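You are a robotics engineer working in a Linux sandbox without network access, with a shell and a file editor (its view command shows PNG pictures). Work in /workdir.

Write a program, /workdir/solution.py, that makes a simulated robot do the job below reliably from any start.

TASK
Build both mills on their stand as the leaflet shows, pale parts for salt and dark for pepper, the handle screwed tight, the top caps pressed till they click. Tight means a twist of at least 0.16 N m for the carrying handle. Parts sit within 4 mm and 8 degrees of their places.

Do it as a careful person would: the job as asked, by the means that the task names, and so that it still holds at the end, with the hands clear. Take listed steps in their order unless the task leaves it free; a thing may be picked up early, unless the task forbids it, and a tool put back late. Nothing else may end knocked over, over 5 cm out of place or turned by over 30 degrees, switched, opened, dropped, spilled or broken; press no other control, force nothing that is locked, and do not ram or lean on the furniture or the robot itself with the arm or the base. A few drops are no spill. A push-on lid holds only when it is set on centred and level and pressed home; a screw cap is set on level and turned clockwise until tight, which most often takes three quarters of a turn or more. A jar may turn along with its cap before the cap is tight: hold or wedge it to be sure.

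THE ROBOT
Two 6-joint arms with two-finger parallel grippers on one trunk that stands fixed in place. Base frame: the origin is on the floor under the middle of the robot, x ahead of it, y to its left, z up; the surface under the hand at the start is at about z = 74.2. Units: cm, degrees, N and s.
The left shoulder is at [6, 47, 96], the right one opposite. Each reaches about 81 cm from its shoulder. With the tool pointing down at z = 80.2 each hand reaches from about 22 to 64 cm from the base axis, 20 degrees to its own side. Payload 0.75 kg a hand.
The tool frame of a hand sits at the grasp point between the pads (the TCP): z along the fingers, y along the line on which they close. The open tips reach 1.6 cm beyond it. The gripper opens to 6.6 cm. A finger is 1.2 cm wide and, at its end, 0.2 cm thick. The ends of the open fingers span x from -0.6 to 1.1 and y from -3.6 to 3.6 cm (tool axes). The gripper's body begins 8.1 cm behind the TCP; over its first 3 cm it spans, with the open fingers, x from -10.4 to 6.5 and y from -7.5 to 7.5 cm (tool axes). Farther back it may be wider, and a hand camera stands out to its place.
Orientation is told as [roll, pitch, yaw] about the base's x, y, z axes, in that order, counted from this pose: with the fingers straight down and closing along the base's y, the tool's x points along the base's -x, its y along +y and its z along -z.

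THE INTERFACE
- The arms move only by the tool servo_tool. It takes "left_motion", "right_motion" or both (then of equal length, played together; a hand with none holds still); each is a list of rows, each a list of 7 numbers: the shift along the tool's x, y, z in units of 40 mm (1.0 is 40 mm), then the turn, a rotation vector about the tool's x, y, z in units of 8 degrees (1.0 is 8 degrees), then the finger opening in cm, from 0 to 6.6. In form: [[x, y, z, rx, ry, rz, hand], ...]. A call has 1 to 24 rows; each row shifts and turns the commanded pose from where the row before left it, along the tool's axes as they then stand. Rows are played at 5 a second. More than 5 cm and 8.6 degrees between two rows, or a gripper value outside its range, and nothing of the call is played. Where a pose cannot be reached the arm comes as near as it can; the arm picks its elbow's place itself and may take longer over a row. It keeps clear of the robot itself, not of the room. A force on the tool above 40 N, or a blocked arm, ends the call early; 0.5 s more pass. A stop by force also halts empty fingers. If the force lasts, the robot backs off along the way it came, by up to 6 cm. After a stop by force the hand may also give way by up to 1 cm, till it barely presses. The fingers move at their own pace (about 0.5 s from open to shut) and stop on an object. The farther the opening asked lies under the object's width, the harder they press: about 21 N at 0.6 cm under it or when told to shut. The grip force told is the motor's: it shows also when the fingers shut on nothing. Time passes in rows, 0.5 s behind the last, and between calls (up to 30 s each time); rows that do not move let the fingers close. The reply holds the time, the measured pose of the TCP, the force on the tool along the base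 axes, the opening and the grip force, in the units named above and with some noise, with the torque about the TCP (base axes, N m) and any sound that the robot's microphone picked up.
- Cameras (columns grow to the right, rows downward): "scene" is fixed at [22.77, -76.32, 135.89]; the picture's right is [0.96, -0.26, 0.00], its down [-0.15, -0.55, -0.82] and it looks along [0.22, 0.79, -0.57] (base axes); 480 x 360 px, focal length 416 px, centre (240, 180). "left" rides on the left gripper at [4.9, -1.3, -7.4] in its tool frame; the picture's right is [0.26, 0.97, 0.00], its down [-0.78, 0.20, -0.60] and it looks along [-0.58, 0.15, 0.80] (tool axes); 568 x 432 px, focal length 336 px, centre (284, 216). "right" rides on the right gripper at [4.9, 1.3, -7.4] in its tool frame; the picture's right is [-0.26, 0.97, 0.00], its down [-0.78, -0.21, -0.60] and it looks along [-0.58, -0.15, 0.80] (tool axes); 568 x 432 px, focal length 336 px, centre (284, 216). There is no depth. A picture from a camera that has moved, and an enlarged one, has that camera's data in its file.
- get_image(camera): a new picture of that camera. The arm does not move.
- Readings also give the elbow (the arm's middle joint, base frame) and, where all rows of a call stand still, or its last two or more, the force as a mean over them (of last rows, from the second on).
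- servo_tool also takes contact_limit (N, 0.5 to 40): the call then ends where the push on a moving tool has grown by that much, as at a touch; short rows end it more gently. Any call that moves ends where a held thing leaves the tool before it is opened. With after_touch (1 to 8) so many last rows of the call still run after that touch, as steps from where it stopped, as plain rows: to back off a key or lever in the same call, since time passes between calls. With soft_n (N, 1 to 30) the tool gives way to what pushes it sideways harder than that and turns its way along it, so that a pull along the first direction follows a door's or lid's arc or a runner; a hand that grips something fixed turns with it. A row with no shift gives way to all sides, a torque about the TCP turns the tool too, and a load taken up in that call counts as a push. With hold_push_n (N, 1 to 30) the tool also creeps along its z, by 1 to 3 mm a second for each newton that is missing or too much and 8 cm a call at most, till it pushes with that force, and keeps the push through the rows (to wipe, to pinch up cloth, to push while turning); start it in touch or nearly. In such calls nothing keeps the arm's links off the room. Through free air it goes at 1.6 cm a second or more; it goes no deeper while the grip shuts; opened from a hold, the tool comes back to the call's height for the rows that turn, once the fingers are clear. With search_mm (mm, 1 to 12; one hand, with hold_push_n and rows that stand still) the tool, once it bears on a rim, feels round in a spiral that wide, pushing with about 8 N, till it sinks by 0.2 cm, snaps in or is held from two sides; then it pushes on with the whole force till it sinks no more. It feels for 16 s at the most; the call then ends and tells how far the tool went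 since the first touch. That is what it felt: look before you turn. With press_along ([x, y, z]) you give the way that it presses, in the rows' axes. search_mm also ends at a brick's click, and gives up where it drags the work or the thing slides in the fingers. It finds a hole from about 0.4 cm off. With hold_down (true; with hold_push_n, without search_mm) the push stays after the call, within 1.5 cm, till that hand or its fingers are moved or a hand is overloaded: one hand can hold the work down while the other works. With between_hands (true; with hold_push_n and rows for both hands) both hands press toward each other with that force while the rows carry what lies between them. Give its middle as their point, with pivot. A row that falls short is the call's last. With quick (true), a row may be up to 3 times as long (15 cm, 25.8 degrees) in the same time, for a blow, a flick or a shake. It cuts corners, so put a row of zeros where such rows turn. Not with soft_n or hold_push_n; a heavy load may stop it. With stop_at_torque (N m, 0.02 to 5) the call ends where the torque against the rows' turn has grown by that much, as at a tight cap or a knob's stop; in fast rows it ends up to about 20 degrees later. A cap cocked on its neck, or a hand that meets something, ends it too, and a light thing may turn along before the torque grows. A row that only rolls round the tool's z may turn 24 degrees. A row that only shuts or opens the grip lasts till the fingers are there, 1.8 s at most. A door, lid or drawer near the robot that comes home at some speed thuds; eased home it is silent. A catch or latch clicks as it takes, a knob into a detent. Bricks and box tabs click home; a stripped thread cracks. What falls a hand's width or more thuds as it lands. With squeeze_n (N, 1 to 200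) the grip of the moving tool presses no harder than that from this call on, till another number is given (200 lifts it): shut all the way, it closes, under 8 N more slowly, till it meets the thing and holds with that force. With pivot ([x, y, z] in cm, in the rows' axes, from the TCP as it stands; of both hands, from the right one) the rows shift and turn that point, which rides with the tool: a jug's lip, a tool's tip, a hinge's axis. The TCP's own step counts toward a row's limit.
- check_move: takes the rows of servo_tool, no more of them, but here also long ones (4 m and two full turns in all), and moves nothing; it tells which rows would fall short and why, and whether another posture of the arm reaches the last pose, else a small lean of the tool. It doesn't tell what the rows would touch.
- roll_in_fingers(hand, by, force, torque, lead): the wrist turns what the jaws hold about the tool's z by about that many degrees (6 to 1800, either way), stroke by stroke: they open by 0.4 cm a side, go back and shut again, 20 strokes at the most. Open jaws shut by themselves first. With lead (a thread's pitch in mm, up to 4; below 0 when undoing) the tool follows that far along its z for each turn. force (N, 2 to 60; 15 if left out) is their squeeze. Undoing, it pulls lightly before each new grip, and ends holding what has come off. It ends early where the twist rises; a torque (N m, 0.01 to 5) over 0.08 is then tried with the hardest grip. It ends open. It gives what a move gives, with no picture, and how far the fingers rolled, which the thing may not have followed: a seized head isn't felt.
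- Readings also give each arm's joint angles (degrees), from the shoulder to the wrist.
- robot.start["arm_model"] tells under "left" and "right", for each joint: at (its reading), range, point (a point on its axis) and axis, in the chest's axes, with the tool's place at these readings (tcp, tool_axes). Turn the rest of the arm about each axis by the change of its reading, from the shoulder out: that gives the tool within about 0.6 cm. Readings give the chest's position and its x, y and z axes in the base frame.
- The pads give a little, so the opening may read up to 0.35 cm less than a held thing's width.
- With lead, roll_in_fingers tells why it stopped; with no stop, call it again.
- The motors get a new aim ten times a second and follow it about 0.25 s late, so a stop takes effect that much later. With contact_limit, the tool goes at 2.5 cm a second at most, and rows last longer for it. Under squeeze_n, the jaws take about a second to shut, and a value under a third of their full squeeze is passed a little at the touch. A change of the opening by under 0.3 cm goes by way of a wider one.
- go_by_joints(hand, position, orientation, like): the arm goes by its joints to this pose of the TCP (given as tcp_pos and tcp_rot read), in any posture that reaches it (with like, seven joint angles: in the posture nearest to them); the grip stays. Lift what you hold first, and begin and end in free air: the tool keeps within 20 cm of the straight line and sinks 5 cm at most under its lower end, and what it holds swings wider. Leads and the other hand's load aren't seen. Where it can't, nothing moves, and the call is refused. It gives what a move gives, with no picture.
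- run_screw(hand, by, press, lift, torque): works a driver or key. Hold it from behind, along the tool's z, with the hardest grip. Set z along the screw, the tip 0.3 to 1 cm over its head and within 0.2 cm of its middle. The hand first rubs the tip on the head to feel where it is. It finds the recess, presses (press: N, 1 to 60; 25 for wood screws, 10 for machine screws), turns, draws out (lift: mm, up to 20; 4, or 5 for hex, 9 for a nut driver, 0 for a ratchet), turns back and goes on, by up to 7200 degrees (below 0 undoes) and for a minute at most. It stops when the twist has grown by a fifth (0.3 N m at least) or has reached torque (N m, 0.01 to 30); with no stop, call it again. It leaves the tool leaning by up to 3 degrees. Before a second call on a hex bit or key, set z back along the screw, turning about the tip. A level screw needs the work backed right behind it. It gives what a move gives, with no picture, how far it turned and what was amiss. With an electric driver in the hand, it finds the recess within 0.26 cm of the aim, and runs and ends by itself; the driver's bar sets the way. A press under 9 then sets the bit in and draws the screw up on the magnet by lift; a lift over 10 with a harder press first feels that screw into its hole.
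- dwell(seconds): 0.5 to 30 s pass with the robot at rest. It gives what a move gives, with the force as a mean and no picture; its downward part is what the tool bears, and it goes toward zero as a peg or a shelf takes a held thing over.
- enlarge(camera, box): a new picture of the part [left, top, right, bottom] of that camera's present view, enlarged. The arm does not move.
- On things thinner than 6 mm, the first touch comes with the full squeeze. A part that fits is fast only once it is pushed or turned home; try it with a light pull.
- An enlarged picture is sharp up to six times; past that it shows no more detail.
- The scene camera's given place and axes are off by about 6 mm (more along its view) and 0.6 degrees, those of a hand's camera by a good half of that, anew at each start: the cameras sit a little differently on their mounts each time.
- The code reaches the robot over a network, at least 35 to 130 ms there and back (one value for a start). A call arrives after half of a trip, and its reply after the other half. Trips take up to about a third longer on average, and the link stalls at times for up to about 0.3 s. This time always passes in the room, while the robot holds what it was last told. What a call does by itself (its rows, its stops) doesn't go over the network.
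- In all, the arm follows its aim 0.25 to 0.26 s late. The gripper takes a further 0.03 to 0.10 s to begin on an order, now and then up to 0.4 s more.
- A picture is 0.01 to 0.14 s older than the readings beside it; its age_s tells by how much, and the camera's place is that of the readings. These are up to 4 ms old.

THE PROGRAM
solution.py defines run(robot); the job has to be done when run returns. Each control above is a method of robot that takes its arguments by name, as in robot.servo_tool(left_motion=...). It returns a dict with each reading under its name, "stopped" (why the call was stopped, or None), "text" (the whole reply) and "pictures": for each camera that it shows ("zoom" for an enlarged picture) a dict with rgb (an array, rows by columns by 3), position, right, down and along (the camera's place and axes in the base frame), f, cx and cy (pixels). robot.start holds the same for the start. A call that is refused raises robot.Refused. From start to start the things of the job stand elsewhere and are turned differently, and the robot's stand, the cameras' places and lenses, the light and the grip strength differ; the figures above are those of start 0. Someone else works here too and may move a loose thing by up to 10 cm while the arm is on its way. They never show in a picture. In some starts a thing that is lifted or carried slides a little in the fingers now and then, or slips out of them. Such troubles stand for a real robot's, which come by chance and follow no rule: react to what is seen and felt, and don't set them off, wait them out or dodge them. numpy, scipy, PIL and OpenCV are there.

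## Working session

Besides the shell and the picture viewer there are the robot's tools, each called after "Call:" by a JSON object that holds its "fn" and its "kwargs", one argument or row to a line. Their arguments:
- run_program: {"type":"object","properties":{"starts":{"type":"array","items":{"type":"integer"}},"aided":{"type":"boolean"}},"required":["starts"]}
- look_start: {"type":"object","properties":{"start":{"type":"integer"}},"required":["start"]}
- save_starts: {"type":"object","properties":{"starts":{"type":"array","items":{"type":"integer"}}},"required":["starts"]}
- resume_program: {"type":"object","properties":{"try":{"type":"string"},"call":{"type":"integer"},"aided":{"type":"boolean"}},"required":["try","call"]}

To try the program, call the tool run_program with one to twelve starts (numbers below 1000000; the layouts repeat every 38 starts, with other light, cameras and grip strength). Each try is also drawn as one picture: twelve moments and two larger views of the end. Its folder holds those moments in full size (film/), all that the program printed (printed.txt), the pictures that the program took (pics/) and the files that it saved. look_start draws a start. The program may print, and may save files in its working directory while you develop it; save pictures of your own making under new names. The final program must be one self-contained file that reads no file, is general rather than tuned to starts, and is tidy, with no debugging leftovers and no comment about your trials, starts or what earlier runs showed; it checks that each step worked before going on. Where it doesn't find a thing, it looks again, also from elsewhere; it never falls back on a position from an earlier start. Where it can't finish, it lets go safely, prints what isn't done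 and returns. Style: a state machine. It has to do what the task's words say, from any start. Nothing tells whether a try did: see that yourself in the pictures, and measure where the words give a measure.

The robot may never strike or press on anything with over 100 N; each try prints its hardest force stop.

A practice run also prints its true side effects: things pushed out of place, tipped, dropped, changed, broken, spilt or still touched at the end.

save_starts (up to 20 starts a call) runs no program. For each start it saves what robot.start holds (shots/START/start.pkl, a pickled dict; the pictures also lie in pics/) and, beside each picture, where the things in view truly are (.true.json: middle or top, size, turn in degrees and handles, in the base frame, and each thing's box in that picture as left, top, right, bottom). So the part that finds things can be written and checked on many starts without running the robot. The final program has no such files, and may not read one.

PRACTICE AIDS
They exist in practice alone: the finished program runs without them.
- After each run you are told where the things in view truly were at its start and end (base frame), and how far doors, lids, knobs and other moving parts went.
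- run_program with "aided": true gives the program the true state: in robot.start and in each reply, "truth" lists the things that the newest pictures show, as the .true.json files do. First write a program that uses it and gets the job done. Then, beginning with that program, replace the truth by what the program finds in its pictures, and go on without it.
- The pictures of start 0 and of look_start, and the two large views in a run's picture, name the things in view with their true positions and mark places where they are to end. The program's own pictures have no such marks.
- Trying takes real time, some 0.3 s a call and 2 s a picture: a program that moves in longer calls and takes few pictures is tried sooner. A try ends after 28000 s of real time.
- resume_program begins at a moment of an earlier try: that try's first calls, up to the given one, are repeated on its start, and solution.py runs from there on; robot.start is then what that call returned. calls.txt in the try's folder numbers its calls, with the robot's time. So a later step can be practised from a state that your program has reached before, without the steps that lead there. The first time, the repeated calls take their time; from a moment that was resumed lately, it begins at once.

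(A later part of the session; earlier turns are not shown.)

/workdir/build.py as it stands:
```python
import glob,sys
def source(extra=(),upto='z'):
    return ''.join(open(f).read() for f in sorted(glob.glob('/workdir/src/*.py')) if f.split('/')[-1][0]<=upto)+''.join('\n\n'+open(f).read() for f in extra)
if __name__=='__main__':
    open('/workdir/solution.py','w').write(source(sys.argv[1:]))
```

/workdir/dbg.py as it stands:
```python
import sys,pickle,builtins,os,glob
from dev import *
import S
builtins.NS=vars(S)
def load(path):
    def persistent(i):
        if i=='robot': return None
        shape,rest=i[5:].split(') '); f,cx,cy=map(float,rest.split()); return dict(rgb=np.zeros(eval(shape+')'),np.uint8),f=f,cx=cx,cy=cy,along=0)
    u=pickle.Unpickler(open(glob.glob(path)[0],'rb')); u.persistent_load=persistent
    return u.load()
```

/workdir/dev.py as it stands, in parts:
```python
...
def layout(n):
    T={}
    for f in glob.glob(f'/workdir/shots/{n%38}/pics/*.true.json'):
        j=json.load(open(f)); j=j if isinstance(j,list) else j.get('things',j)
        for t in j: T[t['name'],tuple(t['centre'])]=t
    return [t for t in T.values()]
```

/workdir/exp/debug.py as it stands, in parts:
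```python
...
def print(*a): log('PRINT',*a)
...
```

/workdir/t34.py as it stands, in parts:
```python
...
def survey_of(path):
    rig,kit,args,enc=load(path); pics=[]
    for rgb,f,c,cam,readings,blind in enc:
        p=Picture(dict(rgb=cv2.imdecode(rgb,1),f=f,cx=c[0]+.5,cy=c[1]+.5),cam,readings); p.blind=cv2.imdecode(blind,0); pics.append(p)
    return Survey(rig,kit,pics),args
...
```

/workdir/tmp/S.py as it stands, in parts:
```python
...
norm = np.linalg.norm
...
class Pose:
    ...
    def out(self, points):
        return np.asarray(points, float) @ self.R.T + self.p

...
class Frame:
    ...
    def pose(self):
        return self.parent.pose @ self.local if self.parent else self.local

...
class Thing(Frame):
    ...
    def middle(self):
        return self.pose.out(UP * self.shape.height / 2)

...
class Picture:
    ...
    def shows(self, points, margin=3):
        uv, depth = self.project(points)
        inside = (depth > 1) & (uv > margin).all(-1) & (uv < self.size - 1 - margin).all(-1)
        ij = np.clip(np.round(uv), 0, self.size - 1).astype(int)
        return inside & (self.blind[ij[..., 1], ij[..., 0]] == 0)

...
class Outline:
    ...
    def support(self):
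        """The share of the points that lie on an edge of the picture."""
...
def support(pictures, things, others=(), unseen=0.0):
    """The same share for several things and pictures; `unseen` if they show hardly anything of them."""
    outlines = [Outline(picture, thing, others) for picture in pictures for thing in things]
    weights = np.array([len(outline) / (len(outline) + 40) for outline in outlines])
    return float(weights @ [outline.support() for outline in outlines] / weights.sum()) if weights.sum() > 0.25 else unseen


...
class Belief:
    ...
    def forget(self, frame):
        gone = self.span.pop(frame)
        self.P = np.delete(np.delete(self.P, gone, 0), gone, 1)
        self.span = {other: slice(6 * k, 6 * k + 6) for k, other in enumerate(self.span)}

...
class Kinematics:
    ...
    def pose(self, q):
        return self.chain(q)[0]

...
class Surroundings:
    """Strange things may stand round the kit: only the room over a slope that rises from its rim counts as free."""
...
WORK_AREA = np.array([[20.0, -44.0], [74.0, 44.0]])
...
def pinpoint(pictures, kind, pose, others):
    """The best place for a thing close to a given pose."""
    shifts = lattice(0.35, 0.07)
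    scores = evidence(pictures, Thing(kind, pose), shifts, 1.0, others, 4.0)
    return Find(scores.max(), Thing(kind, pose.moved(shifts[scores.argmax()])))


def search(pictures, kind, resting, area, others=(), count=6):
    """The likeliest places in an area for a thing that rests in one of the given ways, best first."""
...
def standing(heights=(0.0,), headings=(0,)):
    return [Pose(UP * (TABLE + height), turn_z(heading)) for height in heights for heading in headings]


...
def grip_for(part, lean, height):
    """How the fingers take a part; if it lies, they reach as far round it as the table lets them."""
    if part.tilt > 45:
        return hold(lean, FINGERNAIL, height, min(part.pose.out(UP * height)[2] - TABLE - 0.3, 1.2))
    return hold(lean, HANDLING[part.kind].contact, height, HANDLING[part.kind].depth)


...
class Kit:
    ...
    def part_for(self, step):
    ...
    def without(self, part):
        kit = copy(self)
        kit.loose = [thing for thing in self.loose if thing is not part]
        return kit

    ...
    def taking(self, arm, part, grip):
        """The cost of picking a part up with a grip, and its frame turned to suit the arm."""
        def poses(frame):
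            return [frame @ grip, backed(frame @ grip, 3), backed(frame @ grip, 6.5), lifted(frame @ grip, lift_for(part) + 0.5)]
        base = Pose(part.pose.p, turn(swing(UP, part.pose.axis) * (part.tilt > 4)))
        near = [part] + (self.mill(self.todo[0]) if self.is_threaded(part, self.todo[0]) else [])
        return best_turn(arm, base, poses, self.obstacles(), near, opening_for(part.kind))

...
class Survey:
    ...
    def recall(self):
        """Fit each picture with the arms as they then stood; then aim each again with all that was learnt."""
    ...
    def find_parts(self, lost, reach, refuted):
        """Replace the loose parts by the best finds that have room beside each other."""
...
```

```bash
cd /workdir && grep -n "Trouble in 'approach': the spring" runs/027_start18/out.txt; awk '/^[0-9]+ choose \(.spring., .pepper/{f=1} f' runs/027_start18/out.txt | grep -v "      play" | cut -c1-620 | head -48
```

```text
456:PRINT Trouble in 'approach': the spring is not seen where it should be
455 choose ('spring', 'pepper') t=704 real=1182 cpu=115
   plan right spring [ 57.77 -45.13  74.33] lean 40 heading -28  []
455 approach ('spring', 'pepper') t=704 real=1185 cpu=116
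   see 458 x3 0.35 r spring:0.35(62) moved [0.2  0.09 0.01] tilt 0.2 true [50.2, 1.8, 79.4] tilt 0 err [  7.78 -46.85  -4.06]
PRINT Trouble in 'approach': the spring is not seen where it should be
458 recover ('spring', 'pepper') t=715 real=1195 cpu=116
459 survey ('spring', 'pepper') t=716 real=1197 cpu=116
   FOUND 498 stand(49.2,-5.5,0.1) 0.75/0.0 rack(60.1,-5.7,0.1) 0.79/0.0 handle(50.0,-5.5,2.5) 0.76/4.4 foot(50.1,2.0,1.8) 0.58/4.8 foot(50.1,-12.9,1.8) 0.57/4.8 spindle(50.1,2.1,2.2) 0.74/5.1 spindle(50.0,-12.8,2.1) 0.75/3.9 spring(50.0,1.9,4.4) 0.59/5.0 head(50.8,-24.8,0.1) 0.84/4.4 collar(40.2,17.6,-0.0) 0.76/5.0 cap(29.5,-19.9,0.0) 0.81/4.7 collar(43.0,-22.2,0.0) 0.76/4.8 ring(34.8,-21.7,0.0) 0.73/4.0 head(53.3,17.8,0.1) 0.75/4.9 cap(29.8,-5.3,0.0) 0.81/4.9 ring(31.5,16.5,-0.0) 0.68/5.2 barrel(58.2,-22.0,0.1) 0.66/5.0 barrel(61.0,12.5,0.1) 0.67/5.1 spring(46.5,-49.9,0.7 tilt 90) 0.63/4.1
498 choose ('spring', 'pepper') t=768 real=1317 cpu=145
PRINT Trouble in 'choose': no hand can take the spring
498 recover ('spring', 'pepper') t=768 real=1333 cpu=154
499 survey ('spring', 'pepper') t=799 real=1348 cpu=154
   FOUND 537 stand(49.2,-5.5,0.1) 0.76/0.0 rack(60.1,-5.7,0.1) 0.80/0.0 handle(50.0,-5.5,2.5) 0.76/4.4 foot(50.1,2.0,1.7) 0.59/4.8 foot(50.0,-12.9,1.8) 0.59/4.8 spindle(50.1,2.0,2.2) 0.73/5.1 spindle(50.0,-12.8,2.1) 0.77/3.9 spring(50.0,1.9,4.4) 0.58/5.0 head(50.8,-24.8,0.2) 0.84/4.4 cap(29.5,-19.9,-0.0) 0.83/4.8 cap(29.8,-5.3,0.0) 0.79/4.7 collar(43.0,-22.2,0.0) 0.75/4.8 head(53.3,17.8,0.1 tilt 4) 0.76/4.9 collar(40.2,17.6,-0.0) 0.74/5.0 ring(34.9,-21.7,0.0) 0.72/4.0 ring(31.5,16.4,-0.0) 0.69/5.2 barrel(58.5,-22.0,0.1) 0.57/5.0 barrel(61.0,12.5,0.1) 0.68/5.0 spring(34.1,-41.7,0.6 tilt 92) 0.41/4.9
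537 choose ('spring', 'pepper') t=847 real=1436 cpu=180
PRINT Trouble in 'choose': no hand can take the spring
537 recover ('spring', 'pepper') t=847 real=1444 cpu=187
538 survey ('spring', 'pepper') t=878 real=1464 cpu=187
   FOUND 576 stand(49.2,-5.5,0.1) 0.76/0.0 rack(60.1,-5.7,0.1) 0.80/0.0 handle(50.0,-5.5,2.5) 0.75/4.4 foot(50.1,2.0,1.7) 0.59/4.8 foot(50.0,-12.9,1.8) 0.57/4.8 spindle(50.1,2.0,2.2) 0.73/5.1 spindle(50.0,-12.8,2.1) 0.75/3.9 spring(50.0,1.9,4.4) 0.60/5.0 head(50.8,-24.8,0.2) 0.85/4.4 collar(43.0,-22.2,0.0) 0.75/4.8 collar(40.2,17.6,-0.0) 0.74/4.9 ring(34.8,-21.7,-0.0) 0.74/4.0 cap(29.5,-19.9,-0.0) 0.80/4.8 head(53.3,17.8,0.2) 0.75/4.9 cap(29.8,-5.3,0.0) 0.81/4.8 ring(31.5,16.5,-0.0) 0.69/5.2 barrel(58.5,-22.1,0.0) 0.55/5.0 barrel(61.0,12.5,0.1) 0.68/5.0 spring(30.1,-42.3,0.7 tilt 90) 0.41/5.3
576 choose ('spring', 'pepper') t=927 real=1553 cpu=215
   plan right spring [ 30.07 -42.26  74.8 ] lean 55 heading 94  []
576 approach ('spring', 'pepper') t=927 real=1556 cpu=217
   !! 577 servo_tool stopped in row 13 (right hand): the force on the tool passed its limit at 45 N (the readings are from after the stop); the commanded pose is now the measured one None
   TEXT t: 958.9 | left_tcp_pos: [24.45, 33.16, 104.07] | left_tcp_rot: [1.9, -17.0, -39.6] | left_ft_force: [-0.5, -1.2, 3.7] | left_ft_torque: [0.21, 0.27, 0.0] | left_width: 6.61 | left_grasp_force: 0.0 | left_joint angles: [38.1, -35.9, 0.0, 127.1, -1.5, 71.8, -1.0] | left_elbow: [-4.29, 54.97, 123.67] | right_tcp_pos: [34.94, -41.52, 82.9] | right_tcp_rot: [6.0, 33.5, 1.3] | right_ft_force: [8.3, 0.4, 6.5] | right_ft_torque: [0.3, 0.26, -0.03] | right_width: 3.77 | right_grasp_force: 0.9 | right_joint angles: [5.2, 26.1, 0.0, 107.9, 8.3, 79.2, 1.7] | right_elbow: [24.4, -45.3, 120.29] | right joints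 allow a 
PRINT Trouble in 'approach': stopped in row 13 (right hand): the force on the tool passed its limit at 45 N (the readings are from after the stop); the commanded pose is now the measured one
577 recover ('spring', 'pepper') t=959 real=1581 cpu=217
578 survey ('spring', 'pepper') t=960 real=1583 cpu=217
   FOUND 617 stand(49.2,-5.5,0.1) 0.76/0.0 rack(60.1,-5.8,0.1) 0.80/0.0 handle(50.0,-5.5,2.5) 0.76/4.4 foot(50.1,2.0,1.7) 0.58/4.8 foot(50.0,-12.9,1.8) 0.58/4.8 spindle(50.1,2.1,2.2) 0.74/5.1 spindle(50.0,-12.8,2.1) 0.75/3.9 spring(50.0,1.9,4.4) 0.62/5.0 head(50.8,-24.8,0.2) 0.84/4.3 collar(40.2,17.6,-0.0) 0.76/4.9 cap(29.5,-19.9,-0.0) 0.81/4.7 cap(29.8,-5.3,0.0) 0.81/4.8 head(53.3,17.8,0.2) 0.74/4.9 ring(34.8,-21.7,-0.0) 0.72/4.0 collar(43.0,-22.2,0.0) 0.75/4.8 ring(31.5,16.5,0.0) 0.68/5.2 barrel(58.3,-22.0,0.1) 0.70/5.0 barrel(61.0,12.5,0.1) 0.69/5.0 spring(36.2,-32.8,0.8 tilt 91) 0.56/4.7
617 choose ('spring', 'pepper') t=1010 real=1685 cpu=246
   plan right spring [ 36.19 -32.79  74.93] lean 65 heading 116  []
617 approach ('spring', 'pepper') t=1010 real=1687 cpu=247
   see 619 x2 0.51 r spring:0.51(62) moved [-0.01 -0.18 -0.01] tilt 89.5 true [50.2, 1.8, 79.4] tilt 0 err [-13.04 -34.55  -4.47]
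   see 621 x3 0.40 r spring:0.40(48) moved [-0.06 -0.22  0.16] tilt 91.5 true [50.2, 1.8, 79.4] tilt 0 err [-13.07 -34.94  -4.35]
621 grasp ('spring', 'pepper') t=1045 real=1717 cpu=248
   settle 623 +0 [0.56 0.22 0.74] -> [0.56 0.22 0.74] [ 0.64 -1.16 -0.12] False
PRINT Trouble in 'grasp': the fingers shut to 0.0 cm on the spring
624 recover ('spring', 'pepper') t=1049 real=1722 cpu=248
627 survey ('spring', 'pepper') t=1054 real=1728 cpu=248
   FOUND 664 stand(49.2,-5.5,0.1) 0.76/0.0 rack(60.1,-5.8,0.1) 0.81/0.0 handle(50.0,-5.5,2.5) 0.75/4.4 foot(50.1,2.0,1.7) 0.60/4.8 foot(50.1,-12.9,1.8) 0.59/4.8 spindle(50.1,2.0,2.2) 0.74/5.1 spindle(50.0,-12.8,2.1) 0.77/3.9 spring(50.0,1.9,4.4) 0.61/5.0 head(50.8,-24.8,0.1) 0.84/4.4 cap(29.5,-19.9,-0.0) 0.84/4.8 head(53.3,17.8,0.2) 0.75/5.0 collar(40.2,17.6,-0.0) 0.73/5.0 collar(43.0,-22.2,0.0) 0.77/4.8 cap(29.8,-5.3,0.0) 0.82/4.8 ring(34.8,-21.7,0.0) 0.74/4.0 ring(31.5,16.5,-0.0) 0.70/5.1 barrel(61.1,12.5,0.1) 0.68/5.0 barrel(58.3,-22.0,0.1) 0.70/5.0 spring(66.7,15.9,0.0) 0.58/4.9
664 choose ('spring', 'pepper') t=1103 real=1834 cpu=277
   plan left spring [66.66 15.86 74.19] lean 50 heading -67 ASIDE [30.52  1.48 74.15] [('spring', ('spring', 'pepper'))]
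664 approach ('spring', 'pepper') t=1103 real=1845 cpu=287
   see 666 x1 0.72 l spring:0.72(56) moved [ 0.02  0.04 -0.02] tilt 0.1 true [66.8, 15.7, 75.0] tilt 0 err [-0.11  0.21  0.17]
   see 668 x1 0.66 l spring:0.66(76) moved [ 0.01 -0.03 -0.03] tilt 0.1 true [66.8, 15.7, 75.0] tilt 0 err [-0.11  0.17  0.14]
668 grasp ('spring', 'pepper') t=1140 real=1866 cpu=287
   TEXT t: 1143.0 | left_tcp_pos: [67.34, 15.67, 78.69] | left_tcp_rot: [7.0, -50.2, -73.1] | left_ft_force: [-23.7, 7.8, 22.8] | left_ft_torque: [1.13, -0.59, 0.61] | left_width: 3.5 | left_grasp_force: 0.1 | left_joint angles: [17.8, 65.2, 0.0, 48.0, 56.1, 42.2, -87.2] | left_elbow: [34.4, 38.03, 103.01] | right_tcp_pos: [24.15, -32.97, 104.11] | right_tcp_rot: [-0.2, -16.6, 36.9] | right_ft_force: [1.8, 0.8, -0.2] | right_ft_torque: [0.01, -0.01, -0.02] | right_width: 6.61 | right_grasp_force: 0.1 | right_joint angles: [38.2, -35.9, 0.0, 126.9, -0.6, 72.4, 1.5] | right_elbow: [-4.15, -55.09, 123.87] | left joi
PRINT Trouble in 'grasp': the left arm falls short of its aim
670 recover ('spring', 'pepper') t=1143 real=1869 cpu=287
   TEXT t: 1145.6 | left_tcp_pos: [64.47, 18.59, 75.8] | left_tcp_rot: [0.5, -46.9, -67.9] | left_ft_force: [16.4, -4.9, -2.4] | left_ft_torque: [0.52, -0.29, 0.17] | left_width: 3.56 | left_grasp_force: 0.0 | left_joint angles: [15.8, 61.7, 0.0, 59.4, 58.4, 42.1, -91.5] | left_elbow: [34.1, 38.94, 105.14] | right_tcp_pos: [24.14, -32.97, 104.12] | right_tcp_rot: [-0.2, -16.6, 36.9] | right_ft_force: [1.3, 1.9, -0.2] | right_ft_torque: [-0.03, -0.04, -0.03] | right_width: 6.61 | right_grasp_force: 0.0 | right_joint angles: [38.2, -35.9, 0.0, 126.9, -0.6, 72.4, 1.5] | right_elbow: [-4.15, -55.09, 123.87] | left jo
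```

```bash
cd /workdir && grep "plan" runs/027_start34/out.txt | cut -c1-200;  awk '/^[0-9]+ choose \(.spring., .pepper/{f=1} f' runs/027_start34/out.txt | grep -v "      play" | cut -c1-620 | head -22
```

```text
   plan right handle [ 64.77 -13.62  74.19] lean 35 heading 30  [('barrel', ('spring', 'salt'))]
   plan left foot [33.07  2.64 74.13] lean 25 heading -59  [('barrel', ('spring', 'salt'))]
   plan right foot [35.41 -8.77 74.06] lean 30 heading 82  [('barrel', ('spring', 'salt'))]
   plan left spindle [60.02 -0.67 74.61] lean 50 heading -51  [('barrel', ('spring', 'salt'))]
   plan right spindle [59.9 -6.7 74.6] lean 55 heading 87  [('barrel', ('spring', 'salt'))]
   plan left barrel [64.15 10.9  74.23] lean 35 heading -32 ASIDE [30.57  0.47 74.15] [('barrel', ('spring', 'salt'))]
   plan left spring [63.71  4.66 74.25] lean 45 heading -46  []
   plan left spring [41.66 -4.23 74.17] lean 40 heading -95  []
552 choose ('spring', 'pepper') t=909 real=1516 cpu=180
PRINT Trouble in 'choose': no hand can take the spring
552 recover ('spring', 'pepper') t=909 real=1518 cpu=182
553 survey ('spring', 'pepper') t=913 real=1520 cpu=182
   FOUND 593 stand(50.7,-6.5,0.1) 0.77/0.0 rack(59.9,-6.7,0.0) 0.78/0.0 handle(51.4,-6.6,2.5) 0.74/4.4 foot(51.9,0.7,1.7) 0.58/4.9 foot(51.2,-13.9,1.7) 0.57/4.8 spindle(52.0,0.7,2.2) 0.73/5.2 spindle(51.2,-13.9,2.0) 0.73/3.9 spring(52.1,0.6,4.3) 0.58/4.8 head(52.6,-23.3,0.1) 0.83/4.3 head(45.7,19.6,0.0) 0.80/4.9 collar(46.6,9.4,0.1) 0.75/4.8 cap(33.5,-15.1,0.0) 0.78/4.8 ring(34.5,-23.0,-0.0) 0.71/4.0 collar(43.6,-24.7,-0.0) 0.73/4.8 ring(32.8,17.7,-0.0) 0.67/5.1 cap(29.6,-8.5,0.0) 0.74/4.7 barrel(30.7,0.0,-0.0) 0.67/4.9 barrel(62.3,-19.8,0.0) 0.69/5.0 spring(78.2,-10.0,0.7 tilt 90) 0.58/5.1
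593 choose ('spring', 'pepper') t=969 real=1629 cpu=210
PRINT Trouble in 'choose': no hand can take the spring
593 recover ('spring', 'pepper') t=969 real=1633 cpu=211
594 survey ('spring', 'pepper') t=998 real=1660 cpu=211
   FOUND 632 stand(50.7,-6.6,0.1) 0.78/0.0 rack(59.9,-6.7,0.0) 0.78/0.0 handle(51.4,-6.6,2.5) 0.75/4.4 foot(51.9,0.7,1.7) 0.59/4.9 foot(51.2,-13.9,1.7) 0.58/4.8 spindle(52.0,0.7,2.2) 0.72/5.2 spindle(51.2,-13.9,2.0) 0.72/3.9 spring(52.1,0.6,4.3) 0.58/4.8 head(52.7,-23.3,0.1) 0.83/4.3 head(45.7,19.6,0.0) 0.79/4.9 cap(33.6,-15.1,0.0) 0.78/4.8 collar(46.6,9.4,0.1) 0.74/4.8 cap(29.6,-8.5,0.0) 0.75/4.7 ring(34.5,-23.0,-0.0) 0.68/3.9 collar(43.6,-24.7,-0.0) 0.70/4.8 ring(32.8,17.7,-0.0) 0.69/5.2 barrel(30.7,0.0,-0.0) 0.64/4.9 barrel(62.3,-19.8,0.0) 0.67/5.0 spring(86.4,-7.6,0.7 tilt 90) 0.39/5.4
632 choose ('spring', 'pepper') t=1048 real=1762 cpu=237
PRINT Trouble in 'choose': no hand can take the spring
632 recover ('spring', 'pepper') t=1048 real=1763 cpu=239
633 survey ('spring', 'pepper') t=1076 real=1784 cpu=239
   FOUND 671 stand(50.7,-6.6,0.1) 0.78/0.0 rack(59.9,-6.7,0.0) 0.79/0.0 handle(51.4,-6.6,2.5) 0.76/4.4 foot(51.9,0.7,1.7) 0.60/4.9 foot(51.2,-13.9,1.7) 0.57/4.8 spindle(52.0,0.7,2.2) 0.73/5.2 spindle(51.2,-13.9,2.0) 0.73/3.9 spring(52.1,0.6,4.3) 0.56/4.8 head(52.7,-23.3,0.1) 0.84/4.3 head(45.7,19.6,0.0) 0.79/4.9 collar(46.6,9.4,0.1) 0.77/4.8 cap(29.6,-8.5,-0.0) 0.80/4.7 cap(33.5,-15.1,0.0) 0.77/4.7 collar(43.6,-24.7,-0.0) 0.74/4.8 ring(34.5,-23.0,-0.0) 0.72/4.0 ring(32.8,17.7,-0.0) 0.69/5.2 barrel(30.7,0.0,-0.0) 0.66/5.0 barrel(62.3,-19.8,0.0) 0.68/5.0 spring(103.8,-11.5,0.7 tilt 90) 0.52/5.2
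671 choose ('spring', 'pepper') t=1126 real=1881 cpu=273
PRINT Trouble in 'choose': no hand can take the spring
671 recover ('spring', 'pepper') t=1126 real=1883 cpu=275
672 survey ('spring', 'pepper') t=1157 real=1897 cpu=275
   FOUND 710 stand(50.7,-6.6,0.0) 0.78/0.0 rack(59.9,-6.7,0.0) 0.79/0.0 handle(51.5,-6.6,2.5) 0.74/4.4 foot(51.9,0.7,1.7) 0.58/4.9 foot(51.2,-13.9,1.7) 0.57/4.8 spindle(52.0,0.7,2.2) 0.73/5.2 spindle(51.2,-13.9,2.0) 0.74/3.9 spring(52.1,0.6,4.3) 0.58/4.8 head(52.6,-23.3,0.1) 0.82/4.3 collar(46.6,9.4,0.0) 0.75/4.8 head(45.7,19.6,0.0) 0.78/4.9 cap(33.6,-15.1,0.0) 0.79/4.8 ring(34.5,-23.0,-0.0) 0.70/4.0 collar(43.6,-24.7,-0.0) 0.72/4.8 cap(29.6,-8.5,-0.0) 0.75/4.8 ring(32.8,17.6,-0.0) 0.68/5.2 barrel(30.7,0.0,-0.0) 0.67/5.0 barrel(62.3,-19.8,0.0) 0.69/5.0 spring(115.4,-33.4,0.8 tilt 90) 0.71/5.2
710 choose ('spring', 'pepper') t=1205 real=1981 cpu=304
PRINT Trouble in 'choose': no hand can take the spring
```

```bash
cd /workdir && cat t34.py t37.py; ls runs/027_start{18,34}/ck/*surveypics*; cat > t45.py <<'E'
from dbg import *
job,*_=load('runs/027_start34/ck/0552_choose.pkl'); kit=job.kit; arms=job.arms
part=kit.part_for(kit.todo[0]); print(part.pose.p,part.tilt,[(t.kind,t.pose.p[:2].round(0)) for t in kit.things])
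for rim in Surroundings.RIMS:
  kit.surroundings.rim=rim
  for gone in [[]]+[[t] for t in kit.loose if t is not part and norm(t.pose.p-part.pose.p)<26]+[[t for t in kit.loose if t is not part]]:
    k=kit
    for t in gone: k=k.without(t)
    best=min([(k.taking(a,part,grip_for(part,l,h))[0],a.side,l,h) for a in arms for l in range(10,86,5) for h in (0.4,0.8)])
    print(rim,[t.kind for t in gone][:3],best)
E
python3 t45.py
```

```text
from dbg import *
import resource,time
def survey_of(path):
    rig,kit,args,enc=load(path); pics=[]
    for rgb,f,c,cam,readings,blind in enc:
        p=Picture(dict(rgb=cv2.imdecode(rgb,1),f=f,cx=c[0]+.5,cy=c[1]+.5),cam,readings); p.blind=cv2.imdecode(blind,0); pics.append(p)
    return Survey(rig,kit,pics),args
if __name__=='__main__':
    print(resource.getrusage(0).ru_maxrss/1e3)
    s,args=survey_of(sys.argv[1]); t=time.time()
    s.find_parts(*args); print(time.time()-t,resource.getrusage(0).ru_maxrss/1e3)
    things=s.kit.things
    print(*['%s(%.1f,%.1f,%.1f%s) %.2f/%.1f'%(t.kind,*t.pose.p[:2],t.pose.p[2]-TABLE,' tilt %.0f'%t.tilt if t.tilt>4 else '',support(s.pictures,[t],things),t.shade) for t in things])
from t34 import *
s,args=survey_of(sys.argv[1]); kind=sys.argv[2]
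print(args[0] and (args[0].kind,args[0].pose.p),args[1],[(t.kind,t.pose.p) for t in args[2]])
_has=S.has_room
def has(thing,things):
    r=_has(thing,things); print(thing.kind,thing.pose.p,round(thing.tilt),r,'%.3f'%pinpoint(s.pictures,thing.kind,thing.pose,s.kit.things).score); return r
S.has_room=has
s.find_parts(*args)
runs/027_start18/ck/0040_surveypics.pkl
runs/027_start18/ck/0314_surveypics.pkl
runs/027_start18/ck/0498_surveypics.pkl
runs/027_start18/ck/0537_surveypics.pkl
runs/027_start18/ck/0576_surveypics.pkl
runs/027_start18/ck/0617_surveypics.pkl
runs/027_start18/ck/0664_surveypics.pkl
runs/027_start34/ck/0040_surveypics.pkl
runs/027_start34/ck/0444_surveypics.pkl
runs/027_start34/ck/0483_surveypics.pkl
runs/027_start34/ck/0522_surveypics.pkl
runs/027_start34/ck/0593_surveypics.pkl
runs/027_start34/ck/0632_surveypics.pkl
runs/027_start34/ck/0671_surveypics.pkl
runs/027_start34/ck/0710_surveypics.pkl
runs/027_start34/ck/0747_surveypics.pkl
runs/027_start34/ck/0786_surveypics.pkl
[81.99 -7.97 74.88] 89.44471960887485 [('stand', array([51., -7.])), ('rack', array([60., -7.])), ('handle', array([51., -7.])), ('foot', array([52.,  1.])), ('foot', array([ 51., -14.])), ('spindle', array([52.,  1.])), ('spindle', array([ 51., -14.])), ('spring', array([52.,  1.])), ('head', array([ 53., -23.])), ('collar', array([47.,  9.])), ('head', array([46., 20.])), ('collar', array([ 44., -25.])), ('ring', array([ 34., -23.])), ('cap', array([ 34., -15.])), ('cap', array([30., -9.])), ('ring', array([33., 18.])), ('barrel', array([31.,  0.])), ('barrel', array([ 62., -20.])), ('spring', array([82., -8.]))]
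4.5 [] (inf, 'left', 10, 0.4)
4.5 ['barrel'] (inf, 'left', 10, 0.4)
4.5 ['head', 'collar', 'head'] (inf, 'left', 10, 0.4)
8.0 [] (inf, 'left', 10, 0.4)
8.0 ['barrel'] (inf, 'left', 10, 0.4)
8.0 ['head', 'collar', 'head'] (inf, 'left', 10, 0.4)
12.0 [] (inf, 'left', 10, 0.4)
12.0 ['barrel'] (inf, 'left', 10, 0.4)
12.0 ['head', 'collar', 'head'] (inf, 'left', 10, 0.4)
```

View /workdir/runs/027_start34/film.png

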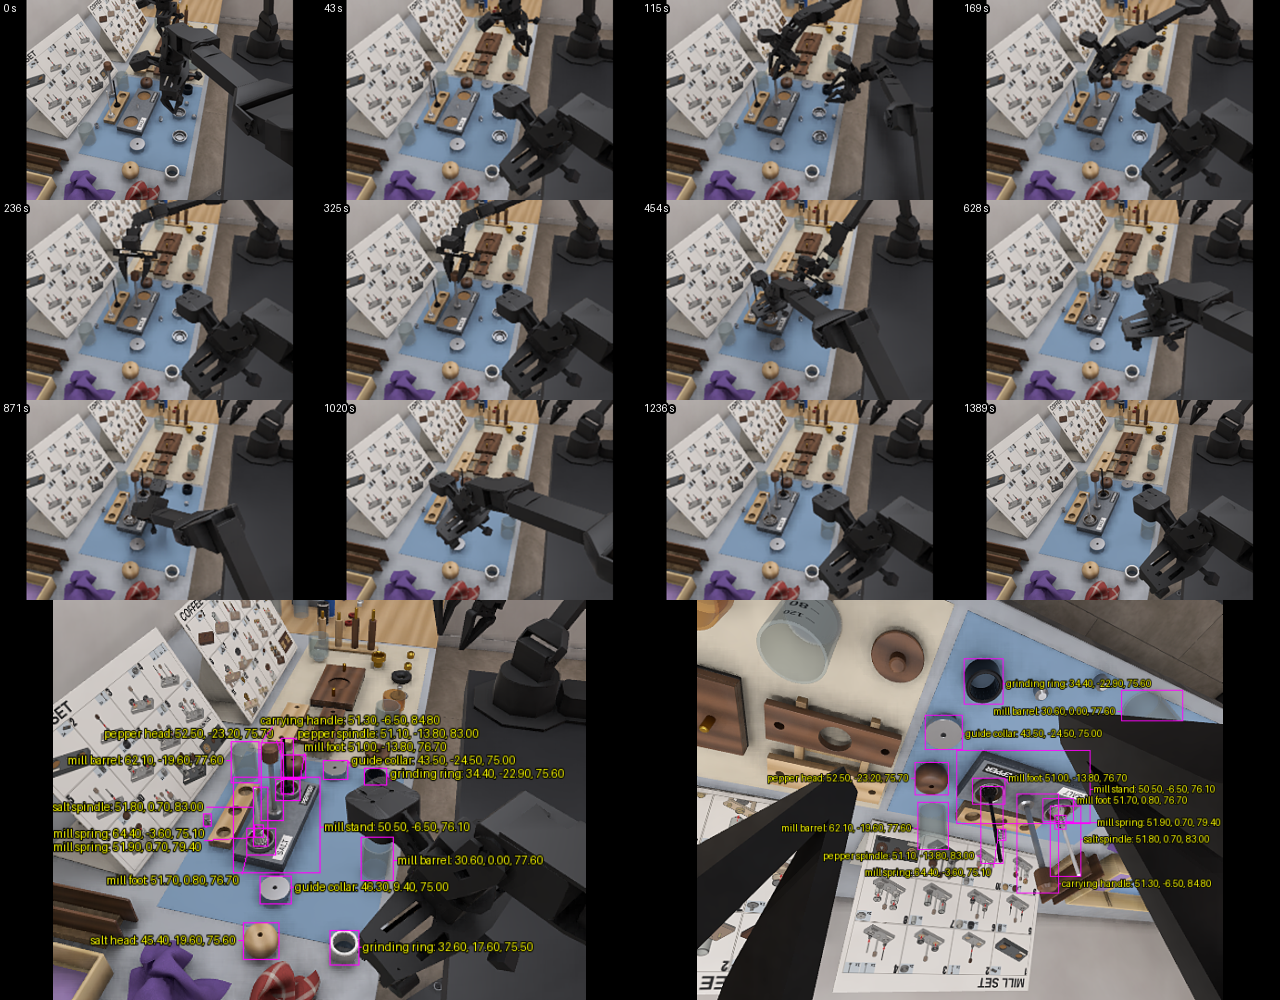

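```bash
cd /workdir && cat > t46.py <<'E'
from t34 import *
for path in sys.argv[1:]:
    s,args=survey_of(path); kit=s.kit; lost=args[0]
    for t in kit.loose: s.belief.forget(t)
    kit.loose=[]; s.recall(); n=int(path.split('start')[1].split('/')[0])
    T=[(t['name'].split()[-1],np.array(t['centre'])) for t in layout(n)]
    for kind in ('spring','cap'):
        f=search(s.pictures,kind,standing(),WORK_AREA,kit.things)
        views=lambda t:sum(p.shows(t.middle[None])[0] for p in s.pictures)
        def flag(t):
            c=[k for k,p in T if norm(p[:2]-t.pose.p[:2])<1.6]; return '*' if kind in c else '(%s)'%c[0] if c else ''
        print(path.split('/')[1][4:],path.split('/')[-1][:4],kind,*['%.2f/%.2f/%d(%.0f,%.0f)%s'%(x.score,support(s.pictures,[x.thing],kit.things),views(x.thing),*x.thing.pose.p[:2],flag(x.thing)) for x in f[:5]],flush=True)
E
export OMP_NUM_THREADS=1 OPENBLAS_NUM_THREADS=1; python3 t46.py runs/027_start{18,37,2,15,19,29,30}/ck/0040_surveypics.pkl runs/027_start18/ck/0{314,498}_surveypics.pkl > tmp/o1.txt 2>&1 & sleep 4; python3 t46.py runs/027_start{33,34,36}/ck/0040_surveypics.pkl runs/026_start{0,3,9,12}/ck/0040_surveypics.pkl runs/027_start34/ck/0{444,483}_surveypics.pkl > tmp/o2.txt 2>&1; wait; cat tmp/o1.txt tmp/o2.txt
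```

```text
start18 0040 spring 0.24/0.67/5(31,5)* 0.13/0.43/10(30,-20) 0.12/0.53/7(58,-45) 0.11/0.52/8(67,16)* 0.08/0.44/7(35,-33)
start18 0040 cap 0.25/0.66/9(30,-20) 0.20/0.77/3(30,-5) 0.13/0.49/5(31,5)(spring) 0.10/0.46/7(35,-33) 0.09/0.46/8(67,16)(spring)
start37 0040 spring 0.22/0.72/3(29,-3)* 0.20/0.66/2(30,6)* 0.13/0.48/12(40,21) 0.12/0.49/14(56,6) 0.08/0.45/8(36,-23)
start37 0040 cap 0.30/0.71/12(40,21) 0.26/0.67/14(57,6) 0.13/0.57/2(30,6)(spring) 0.13/0.43/8(36,-23) 0.10/0.47/3(29,-3)(spring)
start2 0040 spring 0.25/0.65/7(32,-13)* 0.19/0.58/3(26,-9)* 0.15/0.47/9(34,14)(cap) 0.13/0.44/8(34,-8) 0.12/0.40/7(44,-41)
start2 0040 cap 0.31/0.74/9(35,14)* 0.31/0.77/8(34,-8) 0.12/0.46/8(30,-28) 0.11/0.48/7(32,-13)(spring) 0.11/0.44/3(27,-9)(spring)
start15 0040 spring 0.22/0.70/3(29,-6)* 0.20/0.64/6(32,5)* 0.13/0.49/10(33,22) 0.11/0.45/10(38,19) 0.08/0.41/8(35,-33)
start15 0040 cap 0.23/0.61/10(38,19) 0.22/0.60/10(33,22) 0.12/0.54/3(29,-5)(spring) 0.12/0.43/8(35,-33) 0.09/0.49/6(32,5)(spring)
start19 0040 spring 0.22/0.61/7(33,7)* 0.18/0.57/10(39,20)* 0.13/0.43/9(37,10) 0.12/0.48/7(36,-33) 0.12/0.47/11(57,-13)
start19 0040 cap 0.26/0.65/9(37,10) 0.26/0.72/11(57,-13) 0.12/0.50/7(33,7)(spring) 0.11/0.45/10(40,20)(spring) 0.09/0.37/7(36,-33)
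start29 0040 spring 0.23/0.61/11(38,-2)* 0.23/0.65/10(36,-9)* 0.16/0.56/8(41,-36) 0.14/0.44/7(29,-8) 0.07/0.39/7(35,-33)
start29 0040 cap 0.30/0.72/7(29,-8) 0.28/0.74/7(41,-37) 0.13/0.48/7(35,-33) 0.11/0.48/11(38,-1)(spring) 0.11/0.46/10(36,-9)(spring)
start30 0040 spring 0.21/0.57/5(30,10)* 0.15/0.43/8(32,-13) 0.14/0.51/10(63,-28)* 0.12/0.46/11(45,12) 0.10/0.35/7(58,-39)
start30 0040 cap 0.31/0.72/8(32,-13) 0.26/0.68/11(45,11) 0.13/0.47/7(36,-33) 0.12/0.48/5(30,10)(spring) 0.08/0.35/10(66,31)
start18 0314 spring 0.24/0.65/9(31,5)* 0.14/0.47/10(30,-20) 0.13/0.55/9(67,16)* 0.11/0.45/9(30,-5) 0.07/0.35/9(35,-33)
start18 0314 cap 0.33/0.77/10(30,-20) 0.27/0.76/9(30,-5) 0.13/0.50/9(35,-33) 0.11/0.46/9(30,5)(spring) 0.07/0.43/9(67,16)(spring)
start18 0498 spring 0.15/0.46/9(30,-20) 0.14/0.57/9(67,16)* 0.13/0.49/9(30,-5) 0.11/0.54/7(58,-45) 0.07/0.37/9(35,-32)
start18 0498 cap 0.33/0.77/9(30,-20) 0.30/0.77/9(30,-5) 0.12/0.50/9(35,-33) 0.09/0.48/9(67,16)(spring) 0.05/0.43/7(69,-44)
start33 0040 spring 0.22/0.57/6(35,-35) 0.21/0.60/11(45,26)* 0.21/0.59/8(34,-2)* 0.13/0.47/10(36,4) 0.09/0.42/7(30,-29)
start33 0040 cap 0.29/0.72/6(35,-35) 0.29/0.76/10(36,4) 0.13/0.48/13(45,26)(spring) 0.13/0.50/8(34,-2)(spring) 0.10/0.45/7(30,-28)
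start34 0040 spring 0.26/0.68/15(42,-4)* 0.16/0.47/9(33,-15) 0.15/0.61/11(64,5)* 0.15/0.48/5(30,-9) 0.07/0.37/10(58,-38)
start34 0040 cap 0.31/0.74/9(33,-15) 0.29/0.72/5(30,-8) 0.12/0.46/6(35,-33) 0.11/0.50/14(42,-4)(spring) 0.08/0.49/11(64,5)(spring)
start36 0040 spring 0.25/0.63/15(41,-2)* 0.19/0.62/13(52,9)* 0.15/0.51/13(49,17) 0.15/0.46/9(32,-6) 0.07/0.44/10(58,-16)(handle)
start36 0040 cap 0.32/0.76/9(32,-6) 0.24/0.64/13(49,17) 0.12/0.47/7(35,-33) 0.11/0.46/15(41,-2)(spring) 0.10/0.48/13(52,9)(spring)
start0 0040 spring 0.26/0.67/12(39,-7)* 0.19/0.61/8(33,-27)* 0.13/0.49/12(55,11) 0.13/0.43/14(41,8) 0.11/0.36/7(58,-39)
start0 0040 cap 0.30/0.73/14(41,8) 0.25/0.69/12(55,11) 0.14/0.50/7(35,-33) 0.12/0.47/12(39,-7)(spring) 0.11/0.46/9(33,-27)(spring)
start3 0040 spring 0.24/0.61/11(38,-10)* 0.15/0.60/11(65,-11)* 0.12/0.46/12(51,19) 0.10/0.34/8(57,-39) 0.09/0.37/7(35,-33)
start3 0040 cap 0.29/0.72/12(51,19) 0.21/0.68/8(67,-29) 0.13/0.48/7(35,-33) 0.12/0.48/11(38,-10)(spring) 0.08/0.42/11(65,-11)(spring)
start9 0040 spring 0.22/0.66/5(34,-3)* 0.20/0.58/9(34,15)* 0.15/0.47/11(40,12) 0.13/0.47/5(27,-23) 0.07/0.39/9(35,-24)
start9 0040 cap 0.32/0.76/11(40,12) 0.23/0.66/5(27,-23) 0.13/0.49/5(34,-3)(spring) 0.13/0.47/9(35,-23) 0.11/0.48/9(34,16)(spring)
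start12 0040 spring 0.23/0.61/13(39,1)* 0.21/0.62/12(40,-4)* 0.13/0.48/14(56,-13) 0.09/0.43/13(51,19) 0.08/0.37/7(36,-33)
start12 0040 cap 0.29/0.75/14(57,-13) 0.24/0.68/13(51,19) 0.11/0.49/13(39,1)(spring) 0.10/0.50/12(40,-4)(spring) 0.08/0.38/7(36,-33)
start34 0444 spring 0.24/0.67/15(42,-4)* 0.17/0.59/9(65,-4) 0.15/0.48/7(33,-15) 0.13/0.44/7(30,-9) 0.06/0.30/6(73,43)
start34 0444 cap 0.30/0.76/7(34,-15) 0.25/0.73/7(30,-8) 0.12/0.48/9(35,-33) 0.11/0.46/15(42,-4)(spring) 0.06/0.36/6(74,44)
start34 0483 spring 0.24/0.67/14(42,-4)* 0.19/0.64/14(65,-4) 0.15/0.48/7(30,-9) 0.15/0.45/9(33,-15) 0.08/0.44/6(36,-33)
start34 0483 cap 0.33/0.76/9(34,-15) 0.32/0.73/7(30,-8) 0.11/0.46/6(35,-33) 0.10/0.46/14(42,-4)(spring) 0.08/0.36/9(70,20)
```

```bash
cd /workdir && python3 - <<'E'
from dev import *
P={}
for n in range(38):
    T=layout(n); s=[t for t in T if t['name']=='mill stand'][0]['centre']
    for t in T: P.setdefault(t['name'].split()[-1],[]).append([t['centre'][0],t['centre'][1],t['centre'][1]-s[1]])
for k,v in P.items(): v=np.array(v); print(k,len(v),v.min(0),v.max(0))
E
cat > t47.py <<'E'
from t34 import *
_has=S.has_room
for path in sys.argv[1:]:
    s,args=survey_of(path); out=[]
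    def has(thing,things):
        r=_has(thing,things)
        if r: out.append('%s%s %.2f'%(thing.kind,'L'*int(thing.tilt>45),pinpoint(s.pictures,thing.kind,thing.pose,[]).score))
        return r
    S.has_room=has; s.find_parts(*args); print(path[9:],*out,flush=True)
E
export OMP_NUM_THREADS=1 OPENBLAS_NUM_THREADS=1; python3 t47.py runs/027_start{18,37,2}/ck/0040_surveypics.pkl runs/026_start6/ck/0144_surveypics.pkl > tmp/o1.txt 2>&1 & sleep 4; python3 t47.py runs/027_start{33,36}/ck/0040_surveypics.pkl  runs/027_start34/ck/0{444,483}_surveypics.pkl > tmp/o2.txt 2>&1; wait; cat tmp/o1.txt tmp/o2.txt
```

```text
stand 38 [ 44.  -10.5   0. ] [51.3 10.3  0. ]
foot 76 [ 27.3 -22.7 -17.2] [61.3 24.7 25.2]
spindle 76 [ 55.5 -10.5  -4.5] [65.9 21.3 11. ]
spring 75 [ 26.7 -35.1 -29.6] [66.8 25.9 26.1]
ring 75 [ 28.3 -28.  -21.3] [63.6 36.7 27.1]
barrel 76 [ 28.9 -30.6 -21.2] [65.8 32.1 26.8]
collar 76 [ 31.2 -30.3 -21.2] [52.6 31.2 27.1]
head 76 [ 34.  -30.1 -22. ] [60.9 33.9 26.3]
handle 38 [ 34.6 -26.2 -20.7] [64.6 11.  17.6]
cap 2 [ 34.6 -17.   -7.4] [40.3 13.9 14.4]
start18/ck/0040_surveypics.pkl head 0.35 collar 0.31 handle 0.31 head 0.31 ring 0.30 ring 0.28 collar 0.28 cap 0.25 spring 0.23 foot 0.22 barrel 0.22 foot 0.22 cap 0.21 spindle 0.20 barrel 0.20 spindle 0.17 spring 0.12
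start37/ck/0040_surveypics.pkl head 0.38 collar 0.33 head 0.31 cap 0.31 ring 0.29 ring 0.28 cap 0.26 handle 0.27 foot 0.23 spring 0.22 foot 0.21 barrel 0.21 collar 0.19 spring 0.20 spindle 0.18 barrel 0.17 spindle 0.15
start2/ck/0040_surveypics.pkl head 0.37 collar 0.34 cap 0.32 cap 0.31 collar 0.30 head 0.26 ring 0.26 ring 0.25 handle 0.26 spring 0.25 foot 0.20 barrel 0.19 barrel 0.20 spring 0.18 spindle 0.18 spindle 0.18 foot 0.17
start6/ck/0144_surveypics.pkl head 0.43 head 0.36 collar 0.33 cap 0.33 collar 0.32 ring 0.30 cap 0.29 ring 0.27 spindle 0.23 spring 0.26 barrel 0.24 foot 0.23 spring 0.20 spindle 0.18 handleL 0.19 foot 0.19 barrel 0.16
start33/ck/0040_surveypics.pkl head 0.34 collar 0.34 collar 0.31 cap 0.30 cap 0.31 head 0.30 ring 0.28 handle 0.27 ring 0.22 spring 0.21 spring 0.21 foot 0.21 spindle 0.20 foot 0.19 barrel 0.19 spindle 0.19 barrel 0.19
start36/ck/0040_surveypics.pkl head 0.37 collar 0.35 cap 0.33 collar 0.32 handle 0.30 ring 0.31 head 0.30 ring 0.30 spring 0.25 cap 0.23 foot 0.21 barrel 0.18 spring 0.18 spindle 0.18 barrel 0.18 foot 0.18 spindle 0.16
start34/ck/0444_surveypics.pkl head 0.33 head 0.34 collar 0.34 ring 0.30 collar 0.30 cap 0.30 ring 0.28 cap 0.26 spring 0.24 barrel 0.20 barrel 0.19 spring 0.14
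start34/ck/0483_surveypics.pkl head 0.33 head 0.34 cap 0.33 collar 0.32 cap 0.31 ring 0.28 collar 0.29 ring 0.29 spring 0.24 barrel 0.20 barrel 0.17 spring 0.19
```

```bash
cd /workdir && grep -B16 -A8 "!! 340" runs/027_start37/out.txt | cut -c1-220; echo; grep -B16 -A6 "!! 287" runs/027_start15/out.txt | cut -c1-220
```

```text
327 carry ('foot', 'salt') t=486 real=906 cpu=73
      play 328 l 12 err [-0.09 -0.11  0.31] [-0.09 -0.34 -0.19 -0.9   0.55  0.71] F [-0.6, -0.6, 3.5] M [0.18, 0.19, 0.11] w 5.09 24.8
328 align ('foot', 'salt') t=489 real=910 cpu=73
      play 329 l 3 err [ 0.04 -0.19 -0.01] [ 0.06  0.14 -0.27 -1.01 -0.25  1.06] F [1.7, -2.6, 3.8] M [0.19, 0.2, 0.11] w 5.09 25.2
      play 330 r 19 err [-0.19 -0.14 -0.04] [-0.03 -0.23  0.44 -0.09  0.22 -0.06] F [-8.6, -9.5, 5.6] M [0.02, 0.2, 0.26] w 6.57 0.0
   see 332 x1 0.67 lr foot:0.64(334)/0.70(168) stand:0.61(106)/0.75(274) moved [-0.04  0.12  0.14] tilt 0.9 true [48.3, 12.2, 79.0] tilt 0 err [-0.    0.32  0.01]
      play 334 l 2 err [ 0.11 -0.05  0.11] [ 0.01  0.   -0.22  0.08  0.1  -0.32] F [2.4, -1.6, 4.2] M [0.2, 0.18, 0.09] w 5.09 25.2
      play 335 l 2 err [-0.01  0.18 -0.02] [ 0.11 -0.16  0.42  0.44 -0.28 -0.38] F [3.0, -2.3, 3.9] M [0.1, 0.15, 0.07] w 5.09 24.6
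      play 336 l 2 err [-0.11  0.15 -0.12] [-0.03  0.01  0.12  0.07  0.37 -0.3 ] F [-6.8, 7.6, 4.4] M [0.19, 0.22, 0.14] w 5.09 24.6
      play 337 l 2 err [ 0.03 -0.01 -0.01] [ 0.03  0.07 -0.16 -0.23  0.12  0.26] F [-9.4, 9.3, 3.4] M [0.06, 0.1, 0.1] w 5.09 24.8
   settle 333 +4 [-0.08  0.12  0.99] -> [ 0.03 -0.01 -0.  ] [-0.09 -0.01 -0.51] True
337 thread ('foot', 'salt') t=501 real=933 cpu=74
      play 338 l 4 err [ 0.18 -0.11  0.66] [ 0.07 -0.69 -0.02 -0.17  0.02  0.56] F [-13.4, 13.1, 12.3] M [0.34, 0.29, 0.11] w 5.05 24.3
338 lower ('foot', 'salt') t=502 real=935 cpu=74
      play 339 l 2 err [ 0.21 -0.15  0.57] [-0.06 -0.49 -0.08  0.86 -0.02 -0.58] F [-8.7, 8.2, 15.2] M [0.02, 0.17, -0.01] w 5.05 24.6
339 release ('foot', 'salt') t=503 real=937 cpu=74
   !! 340 servo_tool stopped in row 1 (left hand): the force on the tool passed its limit at 40 N (the readings are from after the stop); the commanded pose is now the measured one None
PRINT Trouble in 'release': stopped in row 1 (left hand): the force on the tool passed its limit at 40 N (the readings are from after the stop); the commanded pose is now the measured one
340 recover ('foot', 'salt') t=504 real=938 cpu=74
      play 342 l 5 err [ 0.03  0.04 -0.03] [-0.02  0.06 -0.05  0.38  0.14 -0.61] F [9.8, -9.0, -7.8] M [-0.2, -0.19, -0.12] w 6.61 0.0
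342 survey ('foot', 'salt') t=507 real=941 cpu=74
      play 343 l 16 err [0.04 0.15 0.25] [ 0.69 -0.54 -0.07 -0.39  0.04  0.72] F [8.0, -4.8, 4.0] M [-0.1, -0.24, 0.04] w 6.61 0.0
      play 344 r 19 err [ 0.12 -0.21  0.15] [-0.71 -0.8   0.37  0.13 -0.61 -0.3 ] F [7.2, 6.3, 3.4] M [0.24, -0.18, 0.05] w 6.57 0.0
      play 349 l 7 err [-0.29  0.28 -0.37] [-0.08 -0.14  0.79  0.02 -0.05 -0.21] F [-6.4, 7.7, -2.1] M [0.25, 0.16, -0.04] w 6.61 0.0
      play 351 l 7 err [-0.   -0.43  0.02] [-0.56  0.16 -0.18 -0.36 -0.22 -0.18] F [1.3, -1.0, -8.2] M [-0.05, -0.24, 0.06] w 6.61 0.1

      play 275 l 4 err [-0.02 -0.1   0.11] [-0.09 -0.11  0.13  0.49 -0.35 -0.32] F [-6.7, 9.6, 4.3] M [0.31, 0.08, 0.03] w 6.59 0.1
      play 276 l 2 err [ 0.03 -0.1   0.1 ] [-0.03 -0.04 -0.04  0.18 -0.21  0.22] F [-6.5, 8.5, 3.7] M [-0.22, -0.17, -0.09] w 6.59 0.1
   settle 275 +1 [-0.01 -0.11  0.12] -> [ 0.04 -0.1   0.1 ] [-0.18 -0.38 -0.35] True
      play 278 l 5 err [-0.13  0.23 -0.75] [ 0.03  0.66  0.11 -0.17  0.    0.08] F [3.6, -6.0, -6.5] M [0.19, 0.12, 0.05] w 5.05 24.7
278 carry ('foot', 'salt') t=422 real=773 cpu=69
      play 279 l 15 err [-0.12 -0.15  0.32] [-0.02 -0.39  0.08 -0.83 -0.01  0.38] F [2.7, -2.9, 3.0] M [0.16, 0.23, 0.1] w 5.05 25.0
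279 align ('foot', 'salt') t=426 real=778 cpu=70
      play 280 l 3 err [ 0.11 -0.04  0.09] [ 0.03 -0.08  0.16  0.4  -0.49 -0.23] F [-6.3, 7.5, 2.2] M [-0.02, 0.05, 0.03] w 5.05 24.3
      play 281 r 17 err [-0.44 -0.02  0.01] [ 0.16 -0.36  0.53 -0.6   0.31  0.43] F [-8.4, -5.3, 4.4] M [0.11, 0.1, 0.22] w 6.58 0.0
   see 283 x1 0.64 lr foot:0.62(354)/0.66(175) stand:0.50(81)/0.74(283) moved [-0.15  0.16  0.13] tilt 0.5 true [50.5, 3.9, 79.1] tilt 1 err [-0.61  0.5   0.07]
      play 285 l 2 err [0.02 0.02 0.08] [ 0.03 -0.14  0.14  0.05 -0.12 -0.32] F [2.5, -2.2, 3.6] M [0.16, 0.21, 0.11] w 5.05 25.6
   settle 284 +1 [0.04 0.13 1.17] -> [-0.02  0.03  0.18] [-0.51 -0.06 -0.76] True
285 thread ('foot', 'salt') t=434 real=793 cpu=70
      play 286 l 5 err [ 0.03 -0.03  0.41] [-0.04 -0.48  0.18  0.25  0.04  0.31] F [-10.6, 12.4, 9.7] M [0.18, 0.38, 0.0] w 5.05 25.3
286 lower ('foot', 'salt') t=435 real=795 cpu=70
286 release ('foot', 'salt') t=435 real=795 cpu=70
   !! 287 servo_tool stopped in row 1 (left hand): the force on the tool passed its limit at 40 N (the readings are from after the stop); the commanded pose is now the measured one None
PRINT Trouble in 'release': stopped in row 1 (left hand): the force on the tool passed its limit at 40 N (the readings are from after the stop); the commanded pose is now the measured one
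287 recover ('foot', 'salt') t=436 real=797 cpu=70
      play 289 l 6 err [0.05 0.02 0.16] [ 0.06 -0.17  0.02 -0.07  0.05 -0.05] F [11.0, -9.8, -5.7] M [-0.32, -0.08, -0.08] w 6.56 0.1
289 survey ('foot', 'salt') t=439 real=800 cpu=70
      play 290 l 18 err [-0.12  0.15  0.01] [ 0.77 -1.18  0.86 -0.78 -0.82  0.87] F [5.9, -5.3, 4.4] M [-0.12, -0.27, 0.04] w 6.56 0.1
      play 291 r 17 err [-0.25  0.05  0.31] [ 0.4  -1.1   0.24  0.1  -0.22  0.52] F [7.0, 3.0, 2.8] M [0.24, -0.14, -0.01] w 6.58 0.1
```

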